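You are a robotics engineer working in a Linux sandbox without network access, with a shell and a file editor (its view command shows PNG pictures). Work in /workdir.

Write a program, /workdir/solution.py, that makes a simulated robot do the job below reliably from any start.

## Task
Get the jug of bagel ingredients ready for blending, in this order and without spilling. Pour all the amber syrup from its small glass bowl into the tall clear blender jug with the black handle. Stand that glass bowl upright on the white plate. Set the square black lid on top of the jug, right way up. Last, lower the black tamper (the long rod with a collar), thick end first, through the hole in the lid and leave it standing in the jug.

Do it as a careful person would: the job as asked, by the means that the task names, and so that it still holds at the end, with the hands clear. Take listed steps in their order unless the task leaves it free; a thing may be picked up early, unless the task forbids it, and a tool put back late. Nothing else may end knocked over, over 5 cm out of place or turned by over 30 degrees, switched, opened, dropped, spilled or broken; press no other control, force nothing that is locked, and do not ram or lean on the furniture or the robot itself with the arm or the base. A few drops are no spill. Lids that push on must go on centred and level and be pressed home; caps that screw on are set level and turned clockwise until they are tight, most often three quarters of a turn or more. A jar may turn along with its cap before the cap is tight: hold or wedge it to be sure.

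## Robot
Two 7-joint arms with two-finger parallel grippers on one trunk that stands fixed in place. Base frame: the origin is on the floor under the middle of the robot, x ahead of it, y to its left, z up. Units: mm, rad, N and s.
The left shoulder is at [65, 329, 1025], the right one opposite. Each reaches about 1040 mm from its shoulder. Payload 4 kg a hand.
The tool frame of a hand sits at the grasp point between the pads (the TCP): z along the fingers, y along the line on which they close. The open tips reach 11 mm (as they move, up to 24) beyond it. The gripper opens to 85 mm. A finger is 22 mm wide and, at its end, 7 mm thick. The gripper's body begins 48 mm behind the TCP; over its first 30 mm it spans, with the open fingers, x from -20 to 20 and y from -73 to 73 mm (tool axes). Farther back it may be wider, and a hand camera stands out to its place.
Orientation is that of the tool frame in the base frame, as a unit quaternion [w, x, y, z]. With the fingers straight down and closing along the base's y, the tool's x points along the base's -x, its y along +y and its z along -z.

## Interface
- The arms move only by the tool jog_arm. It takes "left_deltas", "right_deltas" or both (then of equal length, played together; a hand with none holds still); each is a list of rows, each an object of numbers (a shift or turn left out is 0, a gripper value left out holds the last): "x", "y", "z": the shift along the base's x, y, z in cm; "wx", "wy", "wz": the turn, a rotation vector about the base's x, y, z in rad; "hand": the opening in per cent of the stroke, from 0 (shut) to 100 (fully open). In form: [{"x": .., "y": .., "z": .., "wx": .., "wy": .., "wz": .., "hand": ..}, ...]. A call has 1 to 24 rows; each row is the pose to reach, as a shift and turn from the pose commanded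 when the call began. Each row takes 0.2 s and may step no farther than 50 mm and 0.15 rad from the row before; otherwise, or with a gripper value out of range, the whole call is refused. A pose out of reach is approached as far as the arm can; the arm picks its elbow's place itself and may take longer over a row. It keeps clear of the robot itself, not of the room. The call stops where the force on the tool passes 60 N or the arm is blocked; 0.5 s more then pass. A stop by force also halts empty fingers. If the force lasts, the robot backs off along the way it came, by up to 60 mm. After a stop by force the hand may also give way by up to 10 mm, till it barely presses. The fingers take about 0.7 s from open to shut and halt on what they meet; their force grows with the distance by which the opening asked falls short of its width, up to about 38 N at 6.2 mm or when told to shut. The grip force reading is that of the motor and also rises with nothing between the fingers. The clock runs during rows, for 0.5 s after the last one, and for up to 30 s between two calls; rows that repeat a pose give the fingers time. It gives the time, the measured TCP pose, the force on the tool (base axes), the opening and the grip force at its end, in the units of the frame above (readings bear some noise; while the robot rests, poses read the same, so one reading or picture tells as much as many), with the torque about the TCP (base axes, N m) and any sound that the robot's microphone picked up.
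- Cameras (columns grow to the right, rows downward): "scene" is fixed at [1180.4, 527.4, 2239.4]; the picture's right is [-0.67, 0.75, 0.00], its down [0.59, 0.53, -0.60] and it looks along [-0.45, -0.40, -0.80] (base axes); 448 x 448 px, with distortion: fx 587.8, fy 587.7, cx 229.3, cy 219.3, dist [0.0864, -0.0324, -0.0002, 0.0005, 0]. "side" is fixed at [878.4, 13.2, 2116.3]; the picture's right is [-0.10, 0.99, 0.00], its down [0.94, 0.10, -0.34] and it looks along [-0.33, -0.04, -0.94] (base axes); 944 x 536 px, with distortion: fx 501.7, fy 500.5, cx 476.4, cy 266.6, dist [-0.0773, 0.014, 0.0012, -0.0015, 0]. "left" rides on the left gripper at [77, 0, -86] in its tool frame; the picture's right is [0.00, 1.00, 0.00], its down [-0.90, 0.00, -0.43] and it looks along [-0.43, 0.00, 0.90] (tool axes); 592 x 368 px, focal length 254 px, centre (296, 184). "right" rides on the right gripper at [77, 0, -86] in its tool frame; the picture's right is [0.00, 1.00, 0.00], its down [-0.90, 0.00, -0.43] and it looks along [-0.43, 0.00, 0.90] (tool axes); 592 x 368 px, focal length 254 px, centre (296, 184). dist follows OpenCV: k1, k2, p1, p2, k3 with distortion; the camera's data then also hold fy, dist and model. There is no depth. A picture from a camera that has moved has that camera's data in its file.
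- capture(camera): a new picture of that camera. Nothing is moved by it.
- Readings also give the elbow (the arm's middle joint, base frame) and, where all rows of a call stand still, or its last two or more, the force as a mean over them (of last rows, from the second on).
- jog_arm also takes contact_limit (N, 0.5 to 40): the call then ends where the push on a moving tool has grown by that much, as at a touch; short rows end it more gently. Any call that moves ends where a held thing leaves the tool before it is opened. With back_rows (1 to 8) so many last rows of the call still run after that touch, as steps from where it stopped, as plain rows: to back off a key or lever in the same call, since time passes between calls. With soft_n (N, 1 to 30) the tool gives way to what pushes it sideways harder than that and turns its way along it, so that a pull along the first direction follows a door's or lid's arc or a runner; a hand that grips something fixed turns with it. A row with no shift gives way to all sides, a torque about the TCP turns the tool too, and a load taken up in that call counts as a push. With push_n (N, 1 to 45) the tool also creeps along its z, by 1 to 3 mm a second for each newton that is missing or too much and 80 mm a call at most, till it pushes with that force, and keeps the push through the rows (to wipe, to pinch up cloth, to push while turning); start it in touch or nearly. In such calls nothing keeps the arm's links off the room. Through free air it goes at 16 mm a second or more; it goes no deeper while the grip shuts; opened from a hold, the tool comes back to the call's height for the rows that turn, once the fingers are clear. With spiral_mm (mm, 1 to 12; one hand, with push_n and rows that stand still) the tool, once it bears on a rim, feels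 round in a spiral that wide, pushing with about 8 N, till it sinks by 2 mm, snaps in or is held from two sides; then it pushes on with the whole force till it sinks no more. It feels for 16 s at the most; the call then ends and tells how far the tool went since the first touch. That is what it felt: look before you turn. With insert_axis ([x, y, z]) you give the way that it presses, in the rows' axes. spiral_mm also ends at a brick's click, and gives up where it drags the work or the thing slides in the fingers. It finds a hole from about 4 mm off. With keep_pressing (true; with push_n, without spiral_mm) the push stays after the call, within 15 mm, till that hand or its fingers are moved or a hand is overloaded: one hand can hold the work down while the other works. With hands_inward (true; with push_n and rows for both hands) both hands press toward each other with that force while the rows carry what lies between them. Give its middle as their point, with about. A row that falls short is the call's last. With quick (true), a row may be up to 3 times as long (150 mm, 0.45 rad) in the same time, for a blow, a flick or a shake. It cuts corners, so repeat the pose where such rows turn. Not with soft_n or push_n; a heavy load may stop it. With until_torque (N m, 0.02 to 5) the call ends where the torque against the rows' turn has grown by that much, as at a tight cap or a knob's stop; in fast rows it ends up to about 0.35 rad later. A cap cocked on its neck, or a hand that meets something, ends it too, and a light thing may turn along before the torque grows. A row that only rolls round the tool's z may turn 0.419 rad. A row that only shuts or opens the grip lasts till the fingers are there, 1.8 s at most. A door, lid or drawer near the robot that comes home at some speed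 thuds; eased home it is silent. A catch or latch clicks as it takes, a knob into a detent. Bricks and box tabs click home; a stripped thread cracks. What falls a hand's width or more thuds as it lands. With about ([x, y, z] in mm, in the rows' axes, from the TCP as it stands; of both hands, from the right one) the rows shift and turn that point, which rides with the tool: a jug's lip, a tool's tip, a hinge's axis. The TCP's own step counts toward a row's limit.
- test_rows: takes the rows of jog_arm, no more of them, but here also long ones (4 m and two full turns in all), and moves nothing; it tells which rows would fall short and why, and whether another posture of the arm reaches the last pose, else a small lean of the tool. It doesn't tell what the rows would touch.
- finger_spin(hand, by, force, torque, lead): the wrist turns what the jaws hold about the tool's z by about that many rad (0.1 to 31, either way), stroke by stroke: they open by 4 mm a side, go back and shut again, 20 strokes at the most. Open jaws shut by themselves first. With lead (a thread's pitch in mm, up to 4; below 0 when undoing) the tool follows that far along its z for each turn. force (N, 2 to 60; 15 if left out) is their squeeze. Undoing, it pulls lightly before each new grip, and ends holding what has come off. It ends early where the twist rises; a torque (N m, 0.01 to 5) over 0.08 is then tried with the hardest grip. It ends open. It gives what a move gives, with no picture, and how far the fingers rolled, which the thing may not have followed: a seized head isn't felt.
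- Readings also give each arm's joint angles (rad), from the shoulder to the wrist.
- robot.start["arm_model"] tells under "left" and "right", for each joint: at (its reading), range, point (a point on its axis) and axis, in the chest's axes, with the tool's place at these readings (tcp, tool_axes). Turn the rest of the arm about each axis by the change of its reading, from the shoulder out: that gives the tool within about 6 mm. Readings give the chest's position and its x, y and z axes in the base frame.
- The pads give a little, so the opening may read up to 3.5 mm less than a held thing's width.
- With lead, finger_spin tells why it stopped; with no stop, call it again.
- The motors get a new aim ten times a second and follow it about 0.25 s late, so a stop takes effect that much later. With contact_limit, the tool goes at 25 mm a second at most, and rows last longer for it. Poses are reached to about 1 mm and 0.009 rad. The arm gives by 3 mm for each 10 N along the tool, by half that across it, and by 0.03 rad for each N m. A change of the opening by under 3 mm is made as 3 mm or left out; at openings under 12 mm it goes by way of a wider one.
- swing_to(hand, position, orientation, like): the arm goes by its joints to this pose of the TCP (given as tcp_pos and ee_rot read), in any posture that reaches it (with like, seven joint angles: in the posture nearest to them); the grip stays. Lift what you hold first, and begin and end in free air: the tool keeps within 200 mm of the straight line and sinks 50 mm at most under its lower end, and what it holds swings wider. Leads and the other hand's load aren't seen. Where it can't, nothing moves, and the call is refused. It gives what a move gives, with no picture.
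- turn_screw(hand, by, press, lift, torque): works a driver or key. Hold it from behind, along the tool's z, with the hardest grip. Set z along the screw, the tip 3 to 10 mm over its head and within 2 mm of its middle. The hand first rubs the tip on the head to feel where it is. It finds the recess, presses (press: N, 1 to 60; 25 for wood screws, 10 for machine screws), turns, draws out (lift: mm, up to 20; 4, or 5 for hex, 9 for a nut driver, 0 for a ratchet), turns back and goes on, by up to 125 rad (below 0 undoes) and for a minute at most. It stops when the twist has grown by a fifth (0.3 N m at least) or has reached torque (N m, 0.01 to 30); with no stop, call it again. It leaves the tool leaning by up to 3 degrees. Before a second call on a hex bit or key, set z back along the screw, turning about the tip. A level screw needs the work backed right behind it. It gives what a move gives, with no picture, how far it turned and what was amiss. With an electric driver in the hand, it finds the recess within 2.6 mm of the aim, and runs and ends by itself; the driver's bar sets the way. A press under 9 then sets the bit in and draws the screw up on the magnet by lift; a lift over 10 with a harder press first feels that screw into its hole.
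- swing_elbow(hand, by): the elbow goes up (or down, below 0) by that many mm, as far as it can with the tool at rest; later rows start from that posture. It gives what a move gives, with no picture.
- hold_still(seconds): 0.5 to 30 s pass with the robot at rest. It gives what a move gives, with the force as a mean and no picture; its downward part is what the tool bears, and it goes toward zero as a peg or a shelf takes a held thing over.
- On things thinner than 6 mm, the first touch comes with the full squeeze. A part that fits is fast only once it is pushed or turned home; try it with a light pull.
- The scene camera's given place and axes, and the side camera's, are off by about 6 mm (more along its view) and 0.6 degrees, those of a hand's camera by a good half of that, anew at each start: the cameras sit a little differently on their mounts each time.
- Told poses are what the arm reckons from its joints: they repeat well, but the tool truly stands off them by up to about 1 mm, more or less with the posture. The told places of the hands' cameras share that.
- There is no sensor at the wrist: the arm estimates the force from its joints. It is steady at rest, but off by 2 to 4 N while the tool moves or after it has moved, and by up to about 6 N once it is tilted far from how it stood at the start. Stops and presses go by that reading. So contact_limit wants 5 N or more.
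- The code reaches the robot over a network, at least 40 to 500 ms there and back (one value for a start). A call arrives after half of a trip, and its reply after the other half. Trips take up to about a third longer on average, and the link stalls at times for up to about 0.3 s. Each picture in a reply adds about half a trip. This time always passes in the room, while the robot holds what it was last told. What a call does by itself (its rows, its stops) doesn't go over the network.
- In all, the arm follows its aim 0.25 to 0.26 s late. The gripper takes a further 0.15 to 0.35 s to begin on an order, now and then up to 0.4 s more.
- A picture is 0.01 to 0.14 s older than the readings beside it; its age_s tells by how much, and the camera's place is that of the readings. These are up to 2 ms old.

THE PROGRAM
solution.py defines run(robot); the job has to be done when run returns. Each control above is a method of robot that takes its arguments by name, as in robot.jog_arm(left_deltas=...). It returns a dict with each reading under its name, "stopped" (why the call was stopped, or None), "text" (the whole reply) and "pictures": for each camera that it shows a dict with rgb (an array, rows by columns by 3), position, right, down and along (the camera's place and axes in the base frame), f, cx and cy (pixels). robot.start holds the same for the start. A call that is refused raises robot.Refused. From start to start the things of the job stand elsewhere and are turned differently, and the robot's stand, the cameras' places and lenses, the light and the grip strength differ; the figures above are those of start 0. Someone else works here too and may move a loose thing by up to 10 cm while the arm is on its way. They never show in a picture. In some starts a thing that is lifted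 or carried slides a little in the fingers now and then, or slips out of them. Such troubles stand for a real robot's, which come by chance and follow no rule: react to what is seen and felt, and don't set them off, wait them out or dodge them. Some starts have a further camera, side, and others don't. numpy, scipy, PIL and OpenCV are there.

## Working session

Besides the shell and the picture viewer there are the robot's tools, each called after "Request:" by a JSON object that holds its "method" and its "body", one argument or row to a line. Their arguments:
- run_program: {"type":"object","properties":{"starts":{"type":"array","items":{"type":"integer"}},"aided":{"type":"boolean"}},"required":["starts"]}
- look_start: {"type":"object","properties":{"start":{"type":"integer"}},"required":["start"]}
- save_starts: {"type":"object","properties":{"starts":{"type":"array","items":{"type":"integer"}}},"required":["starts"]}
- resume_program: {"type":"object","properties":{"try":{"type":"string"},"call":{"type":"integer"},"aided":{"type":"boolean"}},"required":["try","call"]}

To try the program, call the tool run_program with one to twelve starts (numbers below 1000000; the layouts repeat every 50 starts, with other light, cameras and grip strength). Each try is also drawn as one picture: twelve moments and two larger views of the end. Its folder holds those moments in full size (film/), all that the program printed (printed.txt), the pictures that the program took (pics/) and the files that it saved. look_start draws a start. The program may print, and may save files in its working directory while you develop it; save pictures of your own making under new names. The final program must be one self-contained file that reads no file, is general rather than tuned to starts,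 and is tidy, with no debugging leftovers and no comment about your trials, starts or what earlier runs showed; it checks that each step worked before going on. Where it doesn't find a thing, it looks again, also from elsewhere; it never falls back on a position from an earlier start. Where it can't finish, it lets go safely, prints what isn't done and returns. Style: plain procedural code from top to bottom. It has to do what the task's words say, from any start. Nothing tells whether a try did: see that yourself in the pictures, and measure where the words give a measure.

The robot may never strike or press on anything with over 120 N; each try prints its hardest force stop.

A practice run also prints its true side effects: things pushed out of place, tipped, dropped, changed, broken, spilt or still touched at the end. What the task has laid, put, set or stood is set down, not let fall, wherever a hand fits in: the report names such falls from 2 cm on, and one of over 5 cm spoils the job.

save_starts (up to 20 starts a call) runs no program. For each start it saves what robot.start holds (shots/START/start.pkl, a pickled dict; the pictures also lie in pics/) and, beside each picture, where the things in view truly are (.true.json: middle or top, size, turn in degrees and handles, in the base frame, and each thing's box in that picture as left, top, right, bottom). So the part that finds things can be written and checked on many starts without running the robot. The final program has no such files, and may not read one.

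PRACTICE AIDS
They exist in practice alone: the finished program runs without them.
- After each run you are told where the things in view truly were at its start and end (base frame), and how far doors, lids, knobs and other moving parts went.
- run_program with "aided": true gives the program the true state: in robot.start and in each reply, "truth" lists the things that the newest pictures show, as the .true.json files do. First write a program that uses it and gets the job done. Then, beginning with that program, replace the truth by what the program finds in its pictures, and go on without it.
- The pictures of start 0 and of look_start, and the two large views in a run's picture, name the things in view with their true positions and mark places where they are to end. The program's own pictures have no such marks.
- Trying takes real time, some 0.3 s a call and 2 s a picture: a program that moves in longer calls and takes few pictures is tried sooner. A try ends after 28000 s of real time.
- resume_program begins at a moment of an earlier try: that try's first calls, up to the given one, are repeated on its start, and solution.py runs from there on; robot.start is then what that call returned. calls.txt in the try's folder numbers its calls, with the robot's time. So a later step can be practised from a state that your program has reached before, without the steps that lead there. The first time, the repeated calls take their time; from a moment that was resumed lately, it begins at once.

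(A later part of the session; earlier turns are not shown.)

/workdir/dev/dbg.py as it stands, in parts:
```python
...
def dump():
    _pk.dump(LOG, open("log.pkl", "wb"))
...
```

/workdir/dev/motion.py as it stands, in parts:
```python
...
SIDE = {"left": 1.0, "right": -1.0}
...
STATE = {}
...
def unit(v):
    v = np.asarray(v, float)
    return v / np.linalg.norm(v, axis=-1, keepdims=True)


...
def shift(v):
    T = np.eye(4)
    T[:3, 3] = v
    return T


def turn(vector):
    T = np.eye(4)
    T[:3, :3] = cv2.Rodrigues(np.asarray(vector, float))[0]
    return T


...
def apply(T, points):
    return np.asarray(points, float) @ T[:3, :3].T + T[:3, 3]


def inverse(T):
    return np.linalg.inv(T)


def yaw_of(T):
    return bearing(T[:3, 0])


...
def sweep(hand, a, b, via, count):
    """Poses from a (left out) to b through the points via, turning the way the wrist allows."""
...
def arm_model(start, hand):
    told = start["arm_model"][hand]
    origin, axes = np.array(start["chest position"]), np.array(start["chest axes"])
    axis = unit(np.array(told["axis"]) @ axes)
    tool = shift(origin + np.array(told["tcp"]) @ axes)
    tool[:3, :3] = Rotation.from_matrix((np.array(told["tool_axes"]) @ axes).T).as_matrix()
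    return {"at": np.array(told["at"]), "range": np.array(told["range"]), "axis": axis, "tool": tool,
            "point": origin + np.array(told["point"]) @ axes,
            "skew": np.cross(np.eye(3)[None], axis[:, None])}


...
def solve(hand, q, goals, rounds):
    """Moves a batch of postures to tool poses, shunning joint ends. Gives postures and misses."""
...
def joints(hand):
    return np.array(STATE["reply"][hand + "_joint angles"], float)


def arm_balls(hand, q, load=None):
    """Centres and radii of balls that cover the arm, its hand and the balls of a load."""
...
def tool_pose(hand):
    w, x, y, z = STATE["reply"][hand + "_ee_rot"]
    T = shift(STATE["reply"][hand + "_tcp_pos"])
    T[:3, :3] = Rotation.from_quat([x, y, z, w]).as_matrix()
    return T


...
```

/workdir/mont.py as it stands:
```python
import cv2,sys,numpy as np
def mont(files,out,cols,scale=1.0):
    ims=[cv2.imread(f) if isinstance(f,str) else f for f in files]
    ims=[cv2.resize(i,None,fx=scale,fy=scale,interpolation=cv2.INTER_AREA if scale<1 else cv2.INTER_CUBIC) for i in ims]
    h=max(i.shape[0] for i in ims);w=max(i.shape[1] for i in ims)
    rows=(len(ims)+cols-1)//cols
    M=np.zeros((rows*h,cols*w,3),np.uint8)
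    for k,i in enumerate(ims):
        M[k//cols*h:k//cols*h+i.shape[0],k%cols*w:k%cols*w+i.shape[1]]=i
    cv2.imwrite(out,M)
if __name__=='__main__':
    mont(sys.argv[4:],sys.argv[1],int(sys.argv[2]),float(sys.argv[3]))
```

```bash
cd /workdir; cat > dev/shapes.py <<'E'


# ---------------------------------------------------------------- shapes

def ring(radius, z, power=2.0, count=40):
    """Points on a level circle or, with a higher power, on a rounded square."""
    a = np.arange(count) * 2 * np.pi / count
    c, s = np.cos(a), np.sin(a)
    r = radius / (np.abs(c) ** power + np.abs(s) ** power) ** (1 / power)
    return np.c_[r * c, r * s, np.full(count, float(z))]


def stack(profile, power=2.0):
    return np.concatenate([ring(radius, z, power) for radius, z in profile])


def block(xs, ys, zs):
    return np.array([[x, y, z] for x in xs for y in ys for z in zs], float)


def blob(centre, radii):
    return centre + radii * stack([(np.cos(a), np.sin(a)) for a in np.linspace(-1.3, 1.3, 7)])[::2]
E
cat > dev/vision.py <<'E'


# ---------------------------------------------------------------- pictures

def make_view(picture, mount=np.zeros(6)):
    """A picture without distortion, with its camera's pose corrected by the mount's error."""
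    rgb = np.ascontiguousarray(picture["rgb"])
    K = np.array([[picture["f"], 0, picture["cx"]], [0, picture.get("fy", picture["f"]), picture["cy"]], [0, 0, 1]])
    if "dist" in picture:
        rgb = cv2.undistort(rgb, K, np.array(picture["dist"], float))
    pose = shift(picture["position"])
    pose[:3, :3] = Rotation.from_matrix(np.array([picture[k] for k in ("right", "down", "along")]).T).as_matrix()
    return {"rgb": rgb, "grey": cv2.GaussianBlur(rgb.astype(np.float32).mean(axis=2), (0, 0), 0.6),
            "K": K, "pose": pose @ shift(mount[:3]) @ turn(mount[3:6]), "free": rgb.any(axis=2).astype(np.uint8)}


def project(view, points):
    local = (np.asarray(points, float) - view["pose"][:3, 3]) @ view["pose"][:3, :3]
    return (local[..., :2] / np.maximum(local[..., 2:], 5)) * view["K"].diagonal()[:2] + view["K"][:2, 2]


def onto_level(view, pixels, z):
    """Where the rays through pixels meet the level plane at height z."""
    rays = np.c_[pixels, np.ones(len(pixels))] @ (view["pose"][:3, :3] @ inverse(view["K"])).T
    return view["pose"][:3, 3] + rays * (z - view["pose"][2, 3]) / rays[:, 2:]


def sample(image, pixels):
    maps = np.clip(pixels, -50, 5000).astype(np.float32).reshape(-1, pixels.shape[-2], 2)
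    values = cv2.remap(image, maps, None, cv2.INTER_LINEAR)
    return values.reshape(pixels.shape[:-1] + image.shape[2:])


def paint(mask, view, points, value, grow=0):
    """Fills the outline of a convex body in a mask."""
    ahead = (points - view["pose"][:3, 3]) @ view["pose"][:3, 2] > 15
    if ahead.sum() >= 3:
        hull = cv2.convexHull(np.rint(project(view, points[ahead])).astype(np.int32))
        cv2.fillConvexPoly(mask, hull, value)
        if grow:
            cv2.polylines(mask, [hull], True, value, 2 * grow)


def gripper_bodies(gap):
    """Convex bodies, in the tool frame, that cover the fingers and the palm."""
    tip = 24.5 - 13.5 * (gap / 85) ** 2.4
    bodies = [np.r_[block((-22, 22), (-45, 45), (-48,)), block((-36, 36), (-45, 45), (-100,))]]
    for side in (1, -1):
        inner = side * gap / 2
        root = block((-15, 15), (inner, inner + side * 24), (tip - 40,))
        bodies.append(np.r_[block((-11, 11), (inner, inner + side * 8), (tip,)), root])
        bodies.append(np.r_[root, block((-20, 20), (side * 8, side * 70), (-70,)),
                            block((-15, 15), (side * (64 + gap / 8),), (-45,))])
    return bodies


def hide_robot(view, own, tools, gaps, postures):
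    """Marks the parts of a view that the robot covers."""
    for hand in SIDE:
        for body in gripper_bodies(gaps[hand]):
            paint(view["free"], view, apply(tools[hand], body), 0, 3)
        if hand != own:
            centres, radii = arm_balls(hand, postures[hand][None])
            for centre, radius in list(zip(centres[0], radii))[:-5]:
                paint(view["free"], view, blob(centre, radius), 0, 2)
    level = np.r_[ring(150, 0), ring(250, 0), ring(330, 0)] * [0.6, 1.6, 1] + [700, 0, COUNTER]
    pixels = project(view, level)
    clear = sample(view["free"], pixels) > 0
    shades = sample(cv2.blur(view["grey"], (7, 7)), pixels)[clear] if clear.sum() > 15 else view["grey"]
    view["shade"] = max(np.percentile(shades, 60), 60)
    return view


# ---------------------------------------------------------------- hand camera calibration

def worktop_matches(first, second):
    """Pixel pairs of two views that show the same spots of the speckled worktop."""
    cell, half, reach = 1.5, 12, 14
    x, y = np.meshgrid(np.arange(380, 1000, cell), np.arange(-800, 800, cell), indexing="ij")
    grid = np.stack([x, y, np.full_like(x, COUNTER)], axis=-1)
    tops, seen = [], np.ones(x.shape, np.uint8)
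    for view in (first, second):
        pixels = project(view, grid)
        tops.append(sample(view["grey"], pixels))
        seen &= sample(view["free"], pixels) & (np.linalg.norm(grid - view["pose"][:3, 3], axis=-1) < 600)
    seen = cv2.erode(seen, np.ones((37, 37), np.uint8), borderValue=0)
    pairs, wide = [], half + reach
    for i, j in wide + 14 * np.argwhere(seen[wide:-wide:14, wide:-wide:14]):
        patch = tops[0][i - half:i + half + 1, j - half:j + half + 1]
        score = cv2.matchTemplate(tops[1][i - wide:i + wide + 1, j - wide:j + wide + 1], patch, cv2.TM_CCOEFF_NORMED)
        r, c = np.unravel_index(score.argmax(), score.shape)
        if score[r, c] < 0.6 or min(r, c) == 0 or max(r, c) == 2 * reach:
            continue
        down, across = score[r - 1:r + 2, c], score[r, c - 1:c + 2]
        sharp = np.array([2 * s[1] - s[0] - s[2] for s in (down, across)])
        if sharp.min() > 0.04:
            moved = np.array([r, c]) - reach + np.array([s[2] - s[0] for s in (down, across)]) / (2 * sharp)
            pairs.append(np.r_[project(first, grid[i, j]), project(second, grid[i, j] + cell * np.r_[moved, 0])])
    return np.array(pairs).reshape(-1, 4)


def fit_mount(views):
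    """The error of a hand camera's mount that makes its views of the worktop agree."""
    def corrected(mount):
        return [dict(view, pose=view["pose"] @ shift(mount[:3]) @ turn(mount[3:])) for view in views]

    def misfit(mount):
        now = corrected(mount)
        gaps = np.concatenate([onto_level(now[i], pairs[:, :2], COUNTER) - onto_level(now[j], pairs[:, 2:], COUNTER)
                               for i, j, pairs in matches])
        return np.r_[gaps[:, :2].ravel(), mount[:3] / 8, mount[3:] / 0.004]

    mount = np.zeros(6)
    for _ in range(2):
        now = corrected(mount)
        matches = [(i, j, worktop_matches(now[i], now[j])) for i in range(len(now)) for j in range(i)]
        result = least_squares(misfit, mount, loss="cauchy", f_scale=0.6, x_scale=[1] * 3 + [0.003] * 3)
        mount = result.x
    return mount, np.count_nonzero(np.abs(result.fun) < 0.8) // 2


# ---------------------------------------------------------------- fitting outlines

def outline(view, pose, shape):
    """Points of a shape that lie on its visible outline, and their outward normals in the view."""
    hulls, points, normals, owner = [], [], [], []
    for k, body in enumerate(shape["bodies"] + shape.get("screens", [])):
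        pixels = project(view, apply(pose, body))
        corners = cv2.convexHull(pixels.astype(np.float32), returnPoints=False)[:, 0]
        if len(corners) < 3:
            continue
        corners = np.r_[corners, corners[0]]
        edges = np.diff(pixels[corners], axis=0)
        outward = unit(np.c_[edges[:, 1], -edges[:, 0]])
        hulls.append((k, outward, (outward * pixels[corners[:-1]]).sum(axis=1)))
        if k < len(shape["bodies"]):
            run = np.r_[0, np.cumsum(np.linalg.norm(edges, axis=1))]
            spots = np.arange(1, run[-1], max(2.5, run[-1] / 120))
            points.append(np.stack([np.interp(spots, run, body[corners, i]) for i in range(3)], axis=1))
            normals.append(outward[np.searchsorted(run, spots) - 1])
            owner.append(np.full(len(spots), k))
    if not points:
        return np.zeros((0, 3)), np.zeros((0, 2))
    points, normals, owner = (np.concatenate(a) for a in (points, normals, owner))
    beside = project(view, apply(pose, points)) + 1.5 * normals
    keep = sample(view["free"], beside) > 0
    for k, outward, offsets in hulls:
        keep &= (owner == k) | ((beside @ outward.T - offsets).max(axis=1) > 0)
    return points[keep], normals[keep]


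def rim_line(view, pose, shape):
    """Visible points of a shape's round rim and their outward normals in the view."""
    pixels = project(view, apply(pose, shape["rim"]))
    along = unit(np.roll(pixels, -1, axis=0) - np.roll(pixels, 1, axis=0) + 1e-9)
    normals = np.c_[along[:, 1], -along[:, 0]]
    normals *= np.sign((normals * (pixels - pixels.mean(axis=0))).sum())
    keep = sample(view["free"], pixels) > 0
    return shape["rim"][keep], normals[keep]


def edge_offsets(view, pixels, normals, reach, look, scale):
    """How far along its normal each pixel is from the edge sought, and whether there is one."""
    pad = 7
    steps = np.arange(-reach - pad, reach + pad + 1)
    spots = pixels[:, None] + steps[:, None] * normals[:, None]
    along = (normals @ [[0, 1], [-1, 0]])[:, None]
    shades = np.mean([sample(view["grey"], spots + s * along) for s in (-1.5, 0, 1.5)], axis=0) / view["shade"]

    def mean_over(first, last):
        span = 2 * reach + 1
        return np.mean([shades[:, pad + k:pad + k + span] for k in range(first, last + 1)], axis=0)

    if look == "dark":
        inner, outer = mean_over(-4, -1), mean_over(1, 3)
        broad = np.minimum(outer - inner, 0.45) - 1.5 * np.maximum(np.maximum(inner, mean_over(-7, -4)) - 0.45, 0)
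        sharp, least = mean_over(1, 1) - mean_over(-1, -1), 0.12
    elif look == "bright":
        broad = mean_over(-4, -1) - mean_over(1, 3) - 2 * np.abs(mean_over(-7, -5) - mean_over(-4, -2))
        sharp, least = mean_over(-1, -1) - mean_over(1, 1), 0.06
    else:
        w = int(np.clip(round(3.5 * scale), 2, 6))
        broad = mean_over(-(w // 4), w // 4) - np.maximum(mean_over(-w - 1, -w), mean_over(w, w + 1))
        sharp, least = mean_over(-(w // 3), w // 3) - mean_over(-w, -w) / 2 - mean_over(w, w) / 2, 0.04
    rows = np.arange(len(pixels))
    best = (broad - 0.04 * np.abs(steps[pad:-pad]) / reach).argmax(axis=1)
    near = np.clip(best[:, None] + np.arange(-2, 3), 0, 2 * reach)
    weights = np.maximum(sharp[rows[:, None], near], 0) ** 3 + 1e-9
    return (weights * near).sum(axis=1) / weights.sum(axis=1) - reach, broad[rows, best] > least


def measure(view, pose, shape, reach):
    """Outline points of a shape, their normals, the offsets to the edges seen and which were seen."""
    points, normals = (rim_line if "rim" in shape else outline)(view, pose, shape)
    ahead = (apply(pose, points) - view["pose"][:3, 3]) @ view["pose"][:3, 2]
    points, normals = points[ahead > 20], normals[ahead > 20]
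    if not len(points):
        return points, normals, np.zeros(0), np.zeros(0, bool)
    scale = view["K"][0, 0] / np.median(ahead[ahead > 20])
    steps = int(np.clip(round(reach * scale), 3, 40))
    return (points, normals) + edge_offsets(view, project(view, apply(pose, points)), normals, steps,
                                            shape["look"], scale)


def fit_pose(views, pose, shape, spread, reach=12):
    """Moves a shape onto its edges in the views, within spread (mm and rad, in its own frame).

    Gives the pose and the share of the visible outline that then lies on an edge."""
    start, spread, change = pose, np.array(spread, float), np.zeros(6)
    pivot = shift(shape["pivot"])

    def posed(change):
        return start @ pivot @ shift(change[:3] * spread[:3]) @ turn(change[3:] * spread[3:]) @ inverse(pivot)

    for span in np.maximum(reach * np.array([1, 1, 0.7, 0.5, 0.3, 0.2, 0.1]), 2.5):
        slopes, offsets = [], []
        for view in views:
            points, normals, offset, seen = measure(view, pose, shape, span)
            pixels = project(view, apply(pose, points[seen]))
            moved = [project(view, apply(posed(change + d), points[seen])) - pixels for d in 1e-3 * np.eye(6)]
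            slopes.append((np.array(moved) * normals[seen]).sum(axis=-1).T / 1e-3)
            offsets.append(offset[seen])
        slopes, offsets, step = np.concatenate(slopes), np.concatenate(offsets), np.zeros(6)
        if len(offsets) < 12:
            return start, 0.0
        for _ in range(8):
            left = offsets - slopes @ step
            width = max(1.5 * np.median(np.abs(left)), 0.6)
            weighted = slopes.T * (0.3 / (width ** 2 + left ** 2))
            step = np.linalg.solve(weighted @ slopes + np.eye(6), weighted @ offsets - change)
        change = change + step
        pose = posed(change)
    hits = [seen & (np.abs(offset) < 1.5) for _, _, offset, seen in (measure(v, pose, shape, 2.5) for v in views)]
    hits = np.concatenate(hits)
    return pose, hits.sum() / max(len(hits), 40)
E
cat > dev/lab.py <<'E'
import sys,pickle,glob,os
sys.path.insert(0,'/workdir')
from mont import mont
COUNTER=910.0
for f in ('motion','shapes','vision'): exec(open('/workdir/dev/%s.py'%f).read())
np.set_printoptions(precision=2,suppress=True,linewidth=170)
_s=pickle.load(open('/workdir/shots/2/start.pkl','rb'))
STATE['arm']={h:arm_model(_s,h) for h in SIDE}; STATE['reply']=_s
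HOME={h:joints(h) for h in SIDE}; HOMET={h:tool_pose(h) for h in SIDE}
def mk(pic,cam,tools,gaps,mount=np.zeros(6),q=None):
    tools={**HOMET,**tools}; gaps={'left':85,'right':85,**gaps}
    if q is None:
        q={}
        for h in SIDE:
            qq=HOME[h][None]
            for T in sweep(h,HOMET[h],tools[h],[],8): qq,_=solve(h,qq,T[None],3)
            q[h]=qq[0]
    return hide_robot(make_view(pic,mount),cam,tools,gaps,q)
def oldviews(run,mounts=None):
    V=pickle.load(open(glob.glob('/workdir/runs/%03d_*/views.pkl'%run)[0],'rb')); out=[]
    for tag,h,pic,(p,R),tr in V:
        T=shift(p); T[:3,:3]=R
        v=mk(pic,h,{h:T},{},mounts[h] if mounts else np.zeros(6)); v.update(cam=h,tag=tag,truth=tr); out.append(v)
    return out
def overlay(view,pose,shape,sc=2,crop=True,reach=4):
    im=view['rgb'][...,::-1].copy(); im[view['free']==0]=im[view['free']==0]*0.7+np.array([60,0,0])
    im=cv2.resize(im,None,fx=sc,fy=sc,interpolation=cv2.INTER_CUBIC)
    P,N,off,seen=measure(view,pose,shape,reach); px=project(view,apply(pose,P))
    for p,o,s in zip(px,off,seen):
        cv2.circle(im,tuple(np.rint((p+.5)*sc-.5).astype(int)),1,(0,255,0) if s and abs(o)<1.5 else (0,0,255),-1)
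    if crop and len(px):
        lo=np.maximum((px.min(0)-15)*sc,0).astype(int); hi=((px.max(0)+15)*sc).astype(int); im=im[lo[1]:hi[1],lo[0]:hi[0]]
        f=crop/max(im.shape[:2]) if crop is not True else 1
        im=cv2.resize(im,None,fx=f,fy=f,interpolation=cv2.INTER_AREA)
    return im
E
cat > dev/fitshape.py <<'E'
exec(open('/workdir/dev/lab.py').read())
V=oldviews(4); V3=oldviews(3)
M={}
M['left'],n=fit_mount([V[i] for i in (7,8,9,12,13)]+[V3[i] for i in (0,1,2)]); print(M['left'][:3],np.degrees(M['left'][3:]),n)
M['right'],n=fit_mount([V[i] for i in (21,22,23,25,26)]+[V3[i] for i in (7,8,9,12,14)]); print(M['right'][:3],np.degrees(M['right'][3:]),n)
pickle.dump(M,open('v/M2.pkl','wb'))
V=oldviews(4,M); V3=oldviews(3,M)
def lid(p):
    b=[stack([(p[0],p[1]),(p[2],59),(p[3],64)],p[4]),stack([(p[5],0),(p[6],p[1])],p[7])]
    for s in (1,-1):
        b+=[block((s*60,s*p[8]),(-p[9],p[9]),(p[10]-6,p[10])),block((s*p[11],s*p[8]),(-p[9],p[9]),(p[12],p[10]))]
    return dict(bodies=b,look='dark',pivot=[0,0,50])
def jug(p):
    b=[stack([(p[0],0),(p[1],p[2]),(p[3],p[4])],p[5])]
    B=[blob(np.array([p[6+4*i],0,p[7+4*i]]),np.array([p[8+4*i],p[9+4*i],p[8+4*i]])) for i in range(5)]
    b+=[np.r_[B[i],B[i+1]] for i in range(4)]
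    return dict(bodies=b,screens=[stack([(52,44),(58,135)],4.5)],look='dark',pivot=[0,0,0])
def tamper(p):
    return dict(bodies=[stack([(p[0],0),(p[1],6),(p[2],15),(p[3],p[4])]),stack([(p[5],p[4]),(p[5],p[6])]),stack([(p[7],p[6]),(p[8],260)]),stack([(p[8],260),(p[9],p[10]),(p[11],290),(p[12],295)])],look='dark',pivot=[0,0,190])
def fitshape(make,p0,views,pose,free):
    p=np.r_[np.zeros(6),p0]; x0=p.copy()
    P=lambda p: pose@shift(p[:3]*free[:3])@turn(p[3:6]*free[3:]*0.01)
    for reach in (8,6,4,3,3,3):
        sh=make(p[6:]); obs=[]
        for v in views:
            pts,N,off,seen=measure(v,P(p),sh,reach); px=project(v,apply(P(p),pts))+N*off[:,None]
            own=[]
            for q,nn in zip(pts[seen],N[seen]):
                pp=project(v,apply(P(p),q)); own.append(np.argmin([abs((project(v,apply(P(p),b))@nn).max()-pp@nn) for b in sh['bodies']]))
            obs.append((v,N[seen],px[seen],np.array(own)))
        def res(p):
            sh=make(p[6:]); r=[]
            for v,N,px,own in obs:
                if not len(N): continue
                S=np.array([(project(v,apply(P(p),b))@N.T).max(0) for b in sh['bodies']])
                r.append(S[own,np.arange(len(N))]-(px*N).sum(1))
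            return np.r_[np.concatenate(r),(p-x0)*0.2]
        r=least_squares(res,p,loss='cauchy',f_scale=0.6,max_nfev=10,diff_step=None); p=r.x
    print(p[:6],p[6:].round(1).tolist(),np.median(np.abs(r.fun)))
    return make(p[6:]),P(p)
ims=[]
vs=[V[i] for i in (21,22,23,24)]+[V3[i] for i in (7,8,9,10,12)]
sh,T=fitshape(lid,[64,22,62,60,4,56,58,4,87,26,53,80,20],vs,shift([587,-289,910])@turn(np.radians(62)*Z),np.array([1,1,0,0,0,1]))
ims+=[overlay(vs[i],T,sh,crop=380) for i in (1,3,7)]
vs=[V[i] for i in (25,26)]+[V3[14],V[21],V3[12]]
u=unit([0.0,-1,0.125]); T=shift(np.array([805,-207,944])-147.5*u); T[:3,:3]=np.c_[X,np.cross(u,X),u]
sh,T=fitshape(tamper,[8,14,17.5,20,190,40,196,12.5,15,16.5,278,12,7],vs,T,np.array([1,1,1,1,1,0])); print(T[:3,3],T[:3,2])
ims+=[overlay(vs[0],T,sh,crop=380)]
L=pickle.load(open('runs/006_start2/log.pkl','rb'))
extra=[mk(L[i]['pic'],L[i]['cam'],L[i]['tool'],L[i]['gap'],M[L[i]['cam']]) for i in (5,47,45,39)]
vs=[V[i] for i in (0,1,2,4,5,6,14,15)]+[V3[i] for i in (0,3,4,5,6,7,8,9,12,14)]+extra
sh,T=fitshape(jug,[58,58,30,53,42,4.5, 80,243,17,17, 104,234,17,17, 111,205,16,16, 108,140,16,16, 102,102,12,12],vs,shift([566.7,-42.5,910])@turn(np.radians(55)*Z),np.array([1,1,0,0,0,1])); print(T[:3,3],np.degrees(yaw_of(T)))
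ims+=[overlay(vs[i],T,sh,crop=380) for i in (4,5,11,14,18,19)]
mont(ims,'v/a.png',5)
E
time python3 dev/fitshape.py
```

```text
[1.94 2.29 0.2 ] [-0.25 -0.03 -0.17] 1733
[0.28 3.73 4.92] [-0.51  0.17  0.06] 4088
[ 0.63 -0.12 -0.   -0.    0.   -0.54] [66.9, 25.0, 64.2, 60.9, 4.1, 56.9, 57.4, 3.9, 85.5, 26.5, 54.1, 79.6, 21.6] 0.26846039118328235
[-2.51  1.83 -1.82  0.79  2.07 -0.  ] [7.9, 14.2, 17.4, 19.6, 191.0, 39.6, 195.6, 12.7, 14.6, 16.3, 279.4, 13.5, 8.4] 0.17948765625034468
[802.49 -58.6  927.3 ] [ 0.02 -0.99  0.12]
[-0.8   0.04  0.    0.    0.   -0.58] [74.1, 71.5, 31.6, 53.7, 42.5, 1.2, 83.2, 238.3, 19.4, 19.1, 108.6, 228.4, 16.0, 16.9, 111.2, 208.0, 14.6, 14.2, 106.5, 129.2, 15.5, 14.7, 99.1, 99.9, 12.1, 11.9] 0.6052014589405388
[566.2  -43.13 910.  ] 54.665926183920185<string>:9: RuntimeWarning: divide by zero encountered in power
<string>:9: RuntimeWarning: divide by zero encountered in divide
<string>:10: RuntimeWarning: invalid value encountered in multiply
<string>:55: RuntimeWarning: invalid value encountered in matmul

real	0m30.030s
user	0m35.589s
sys	0m2.202s
```

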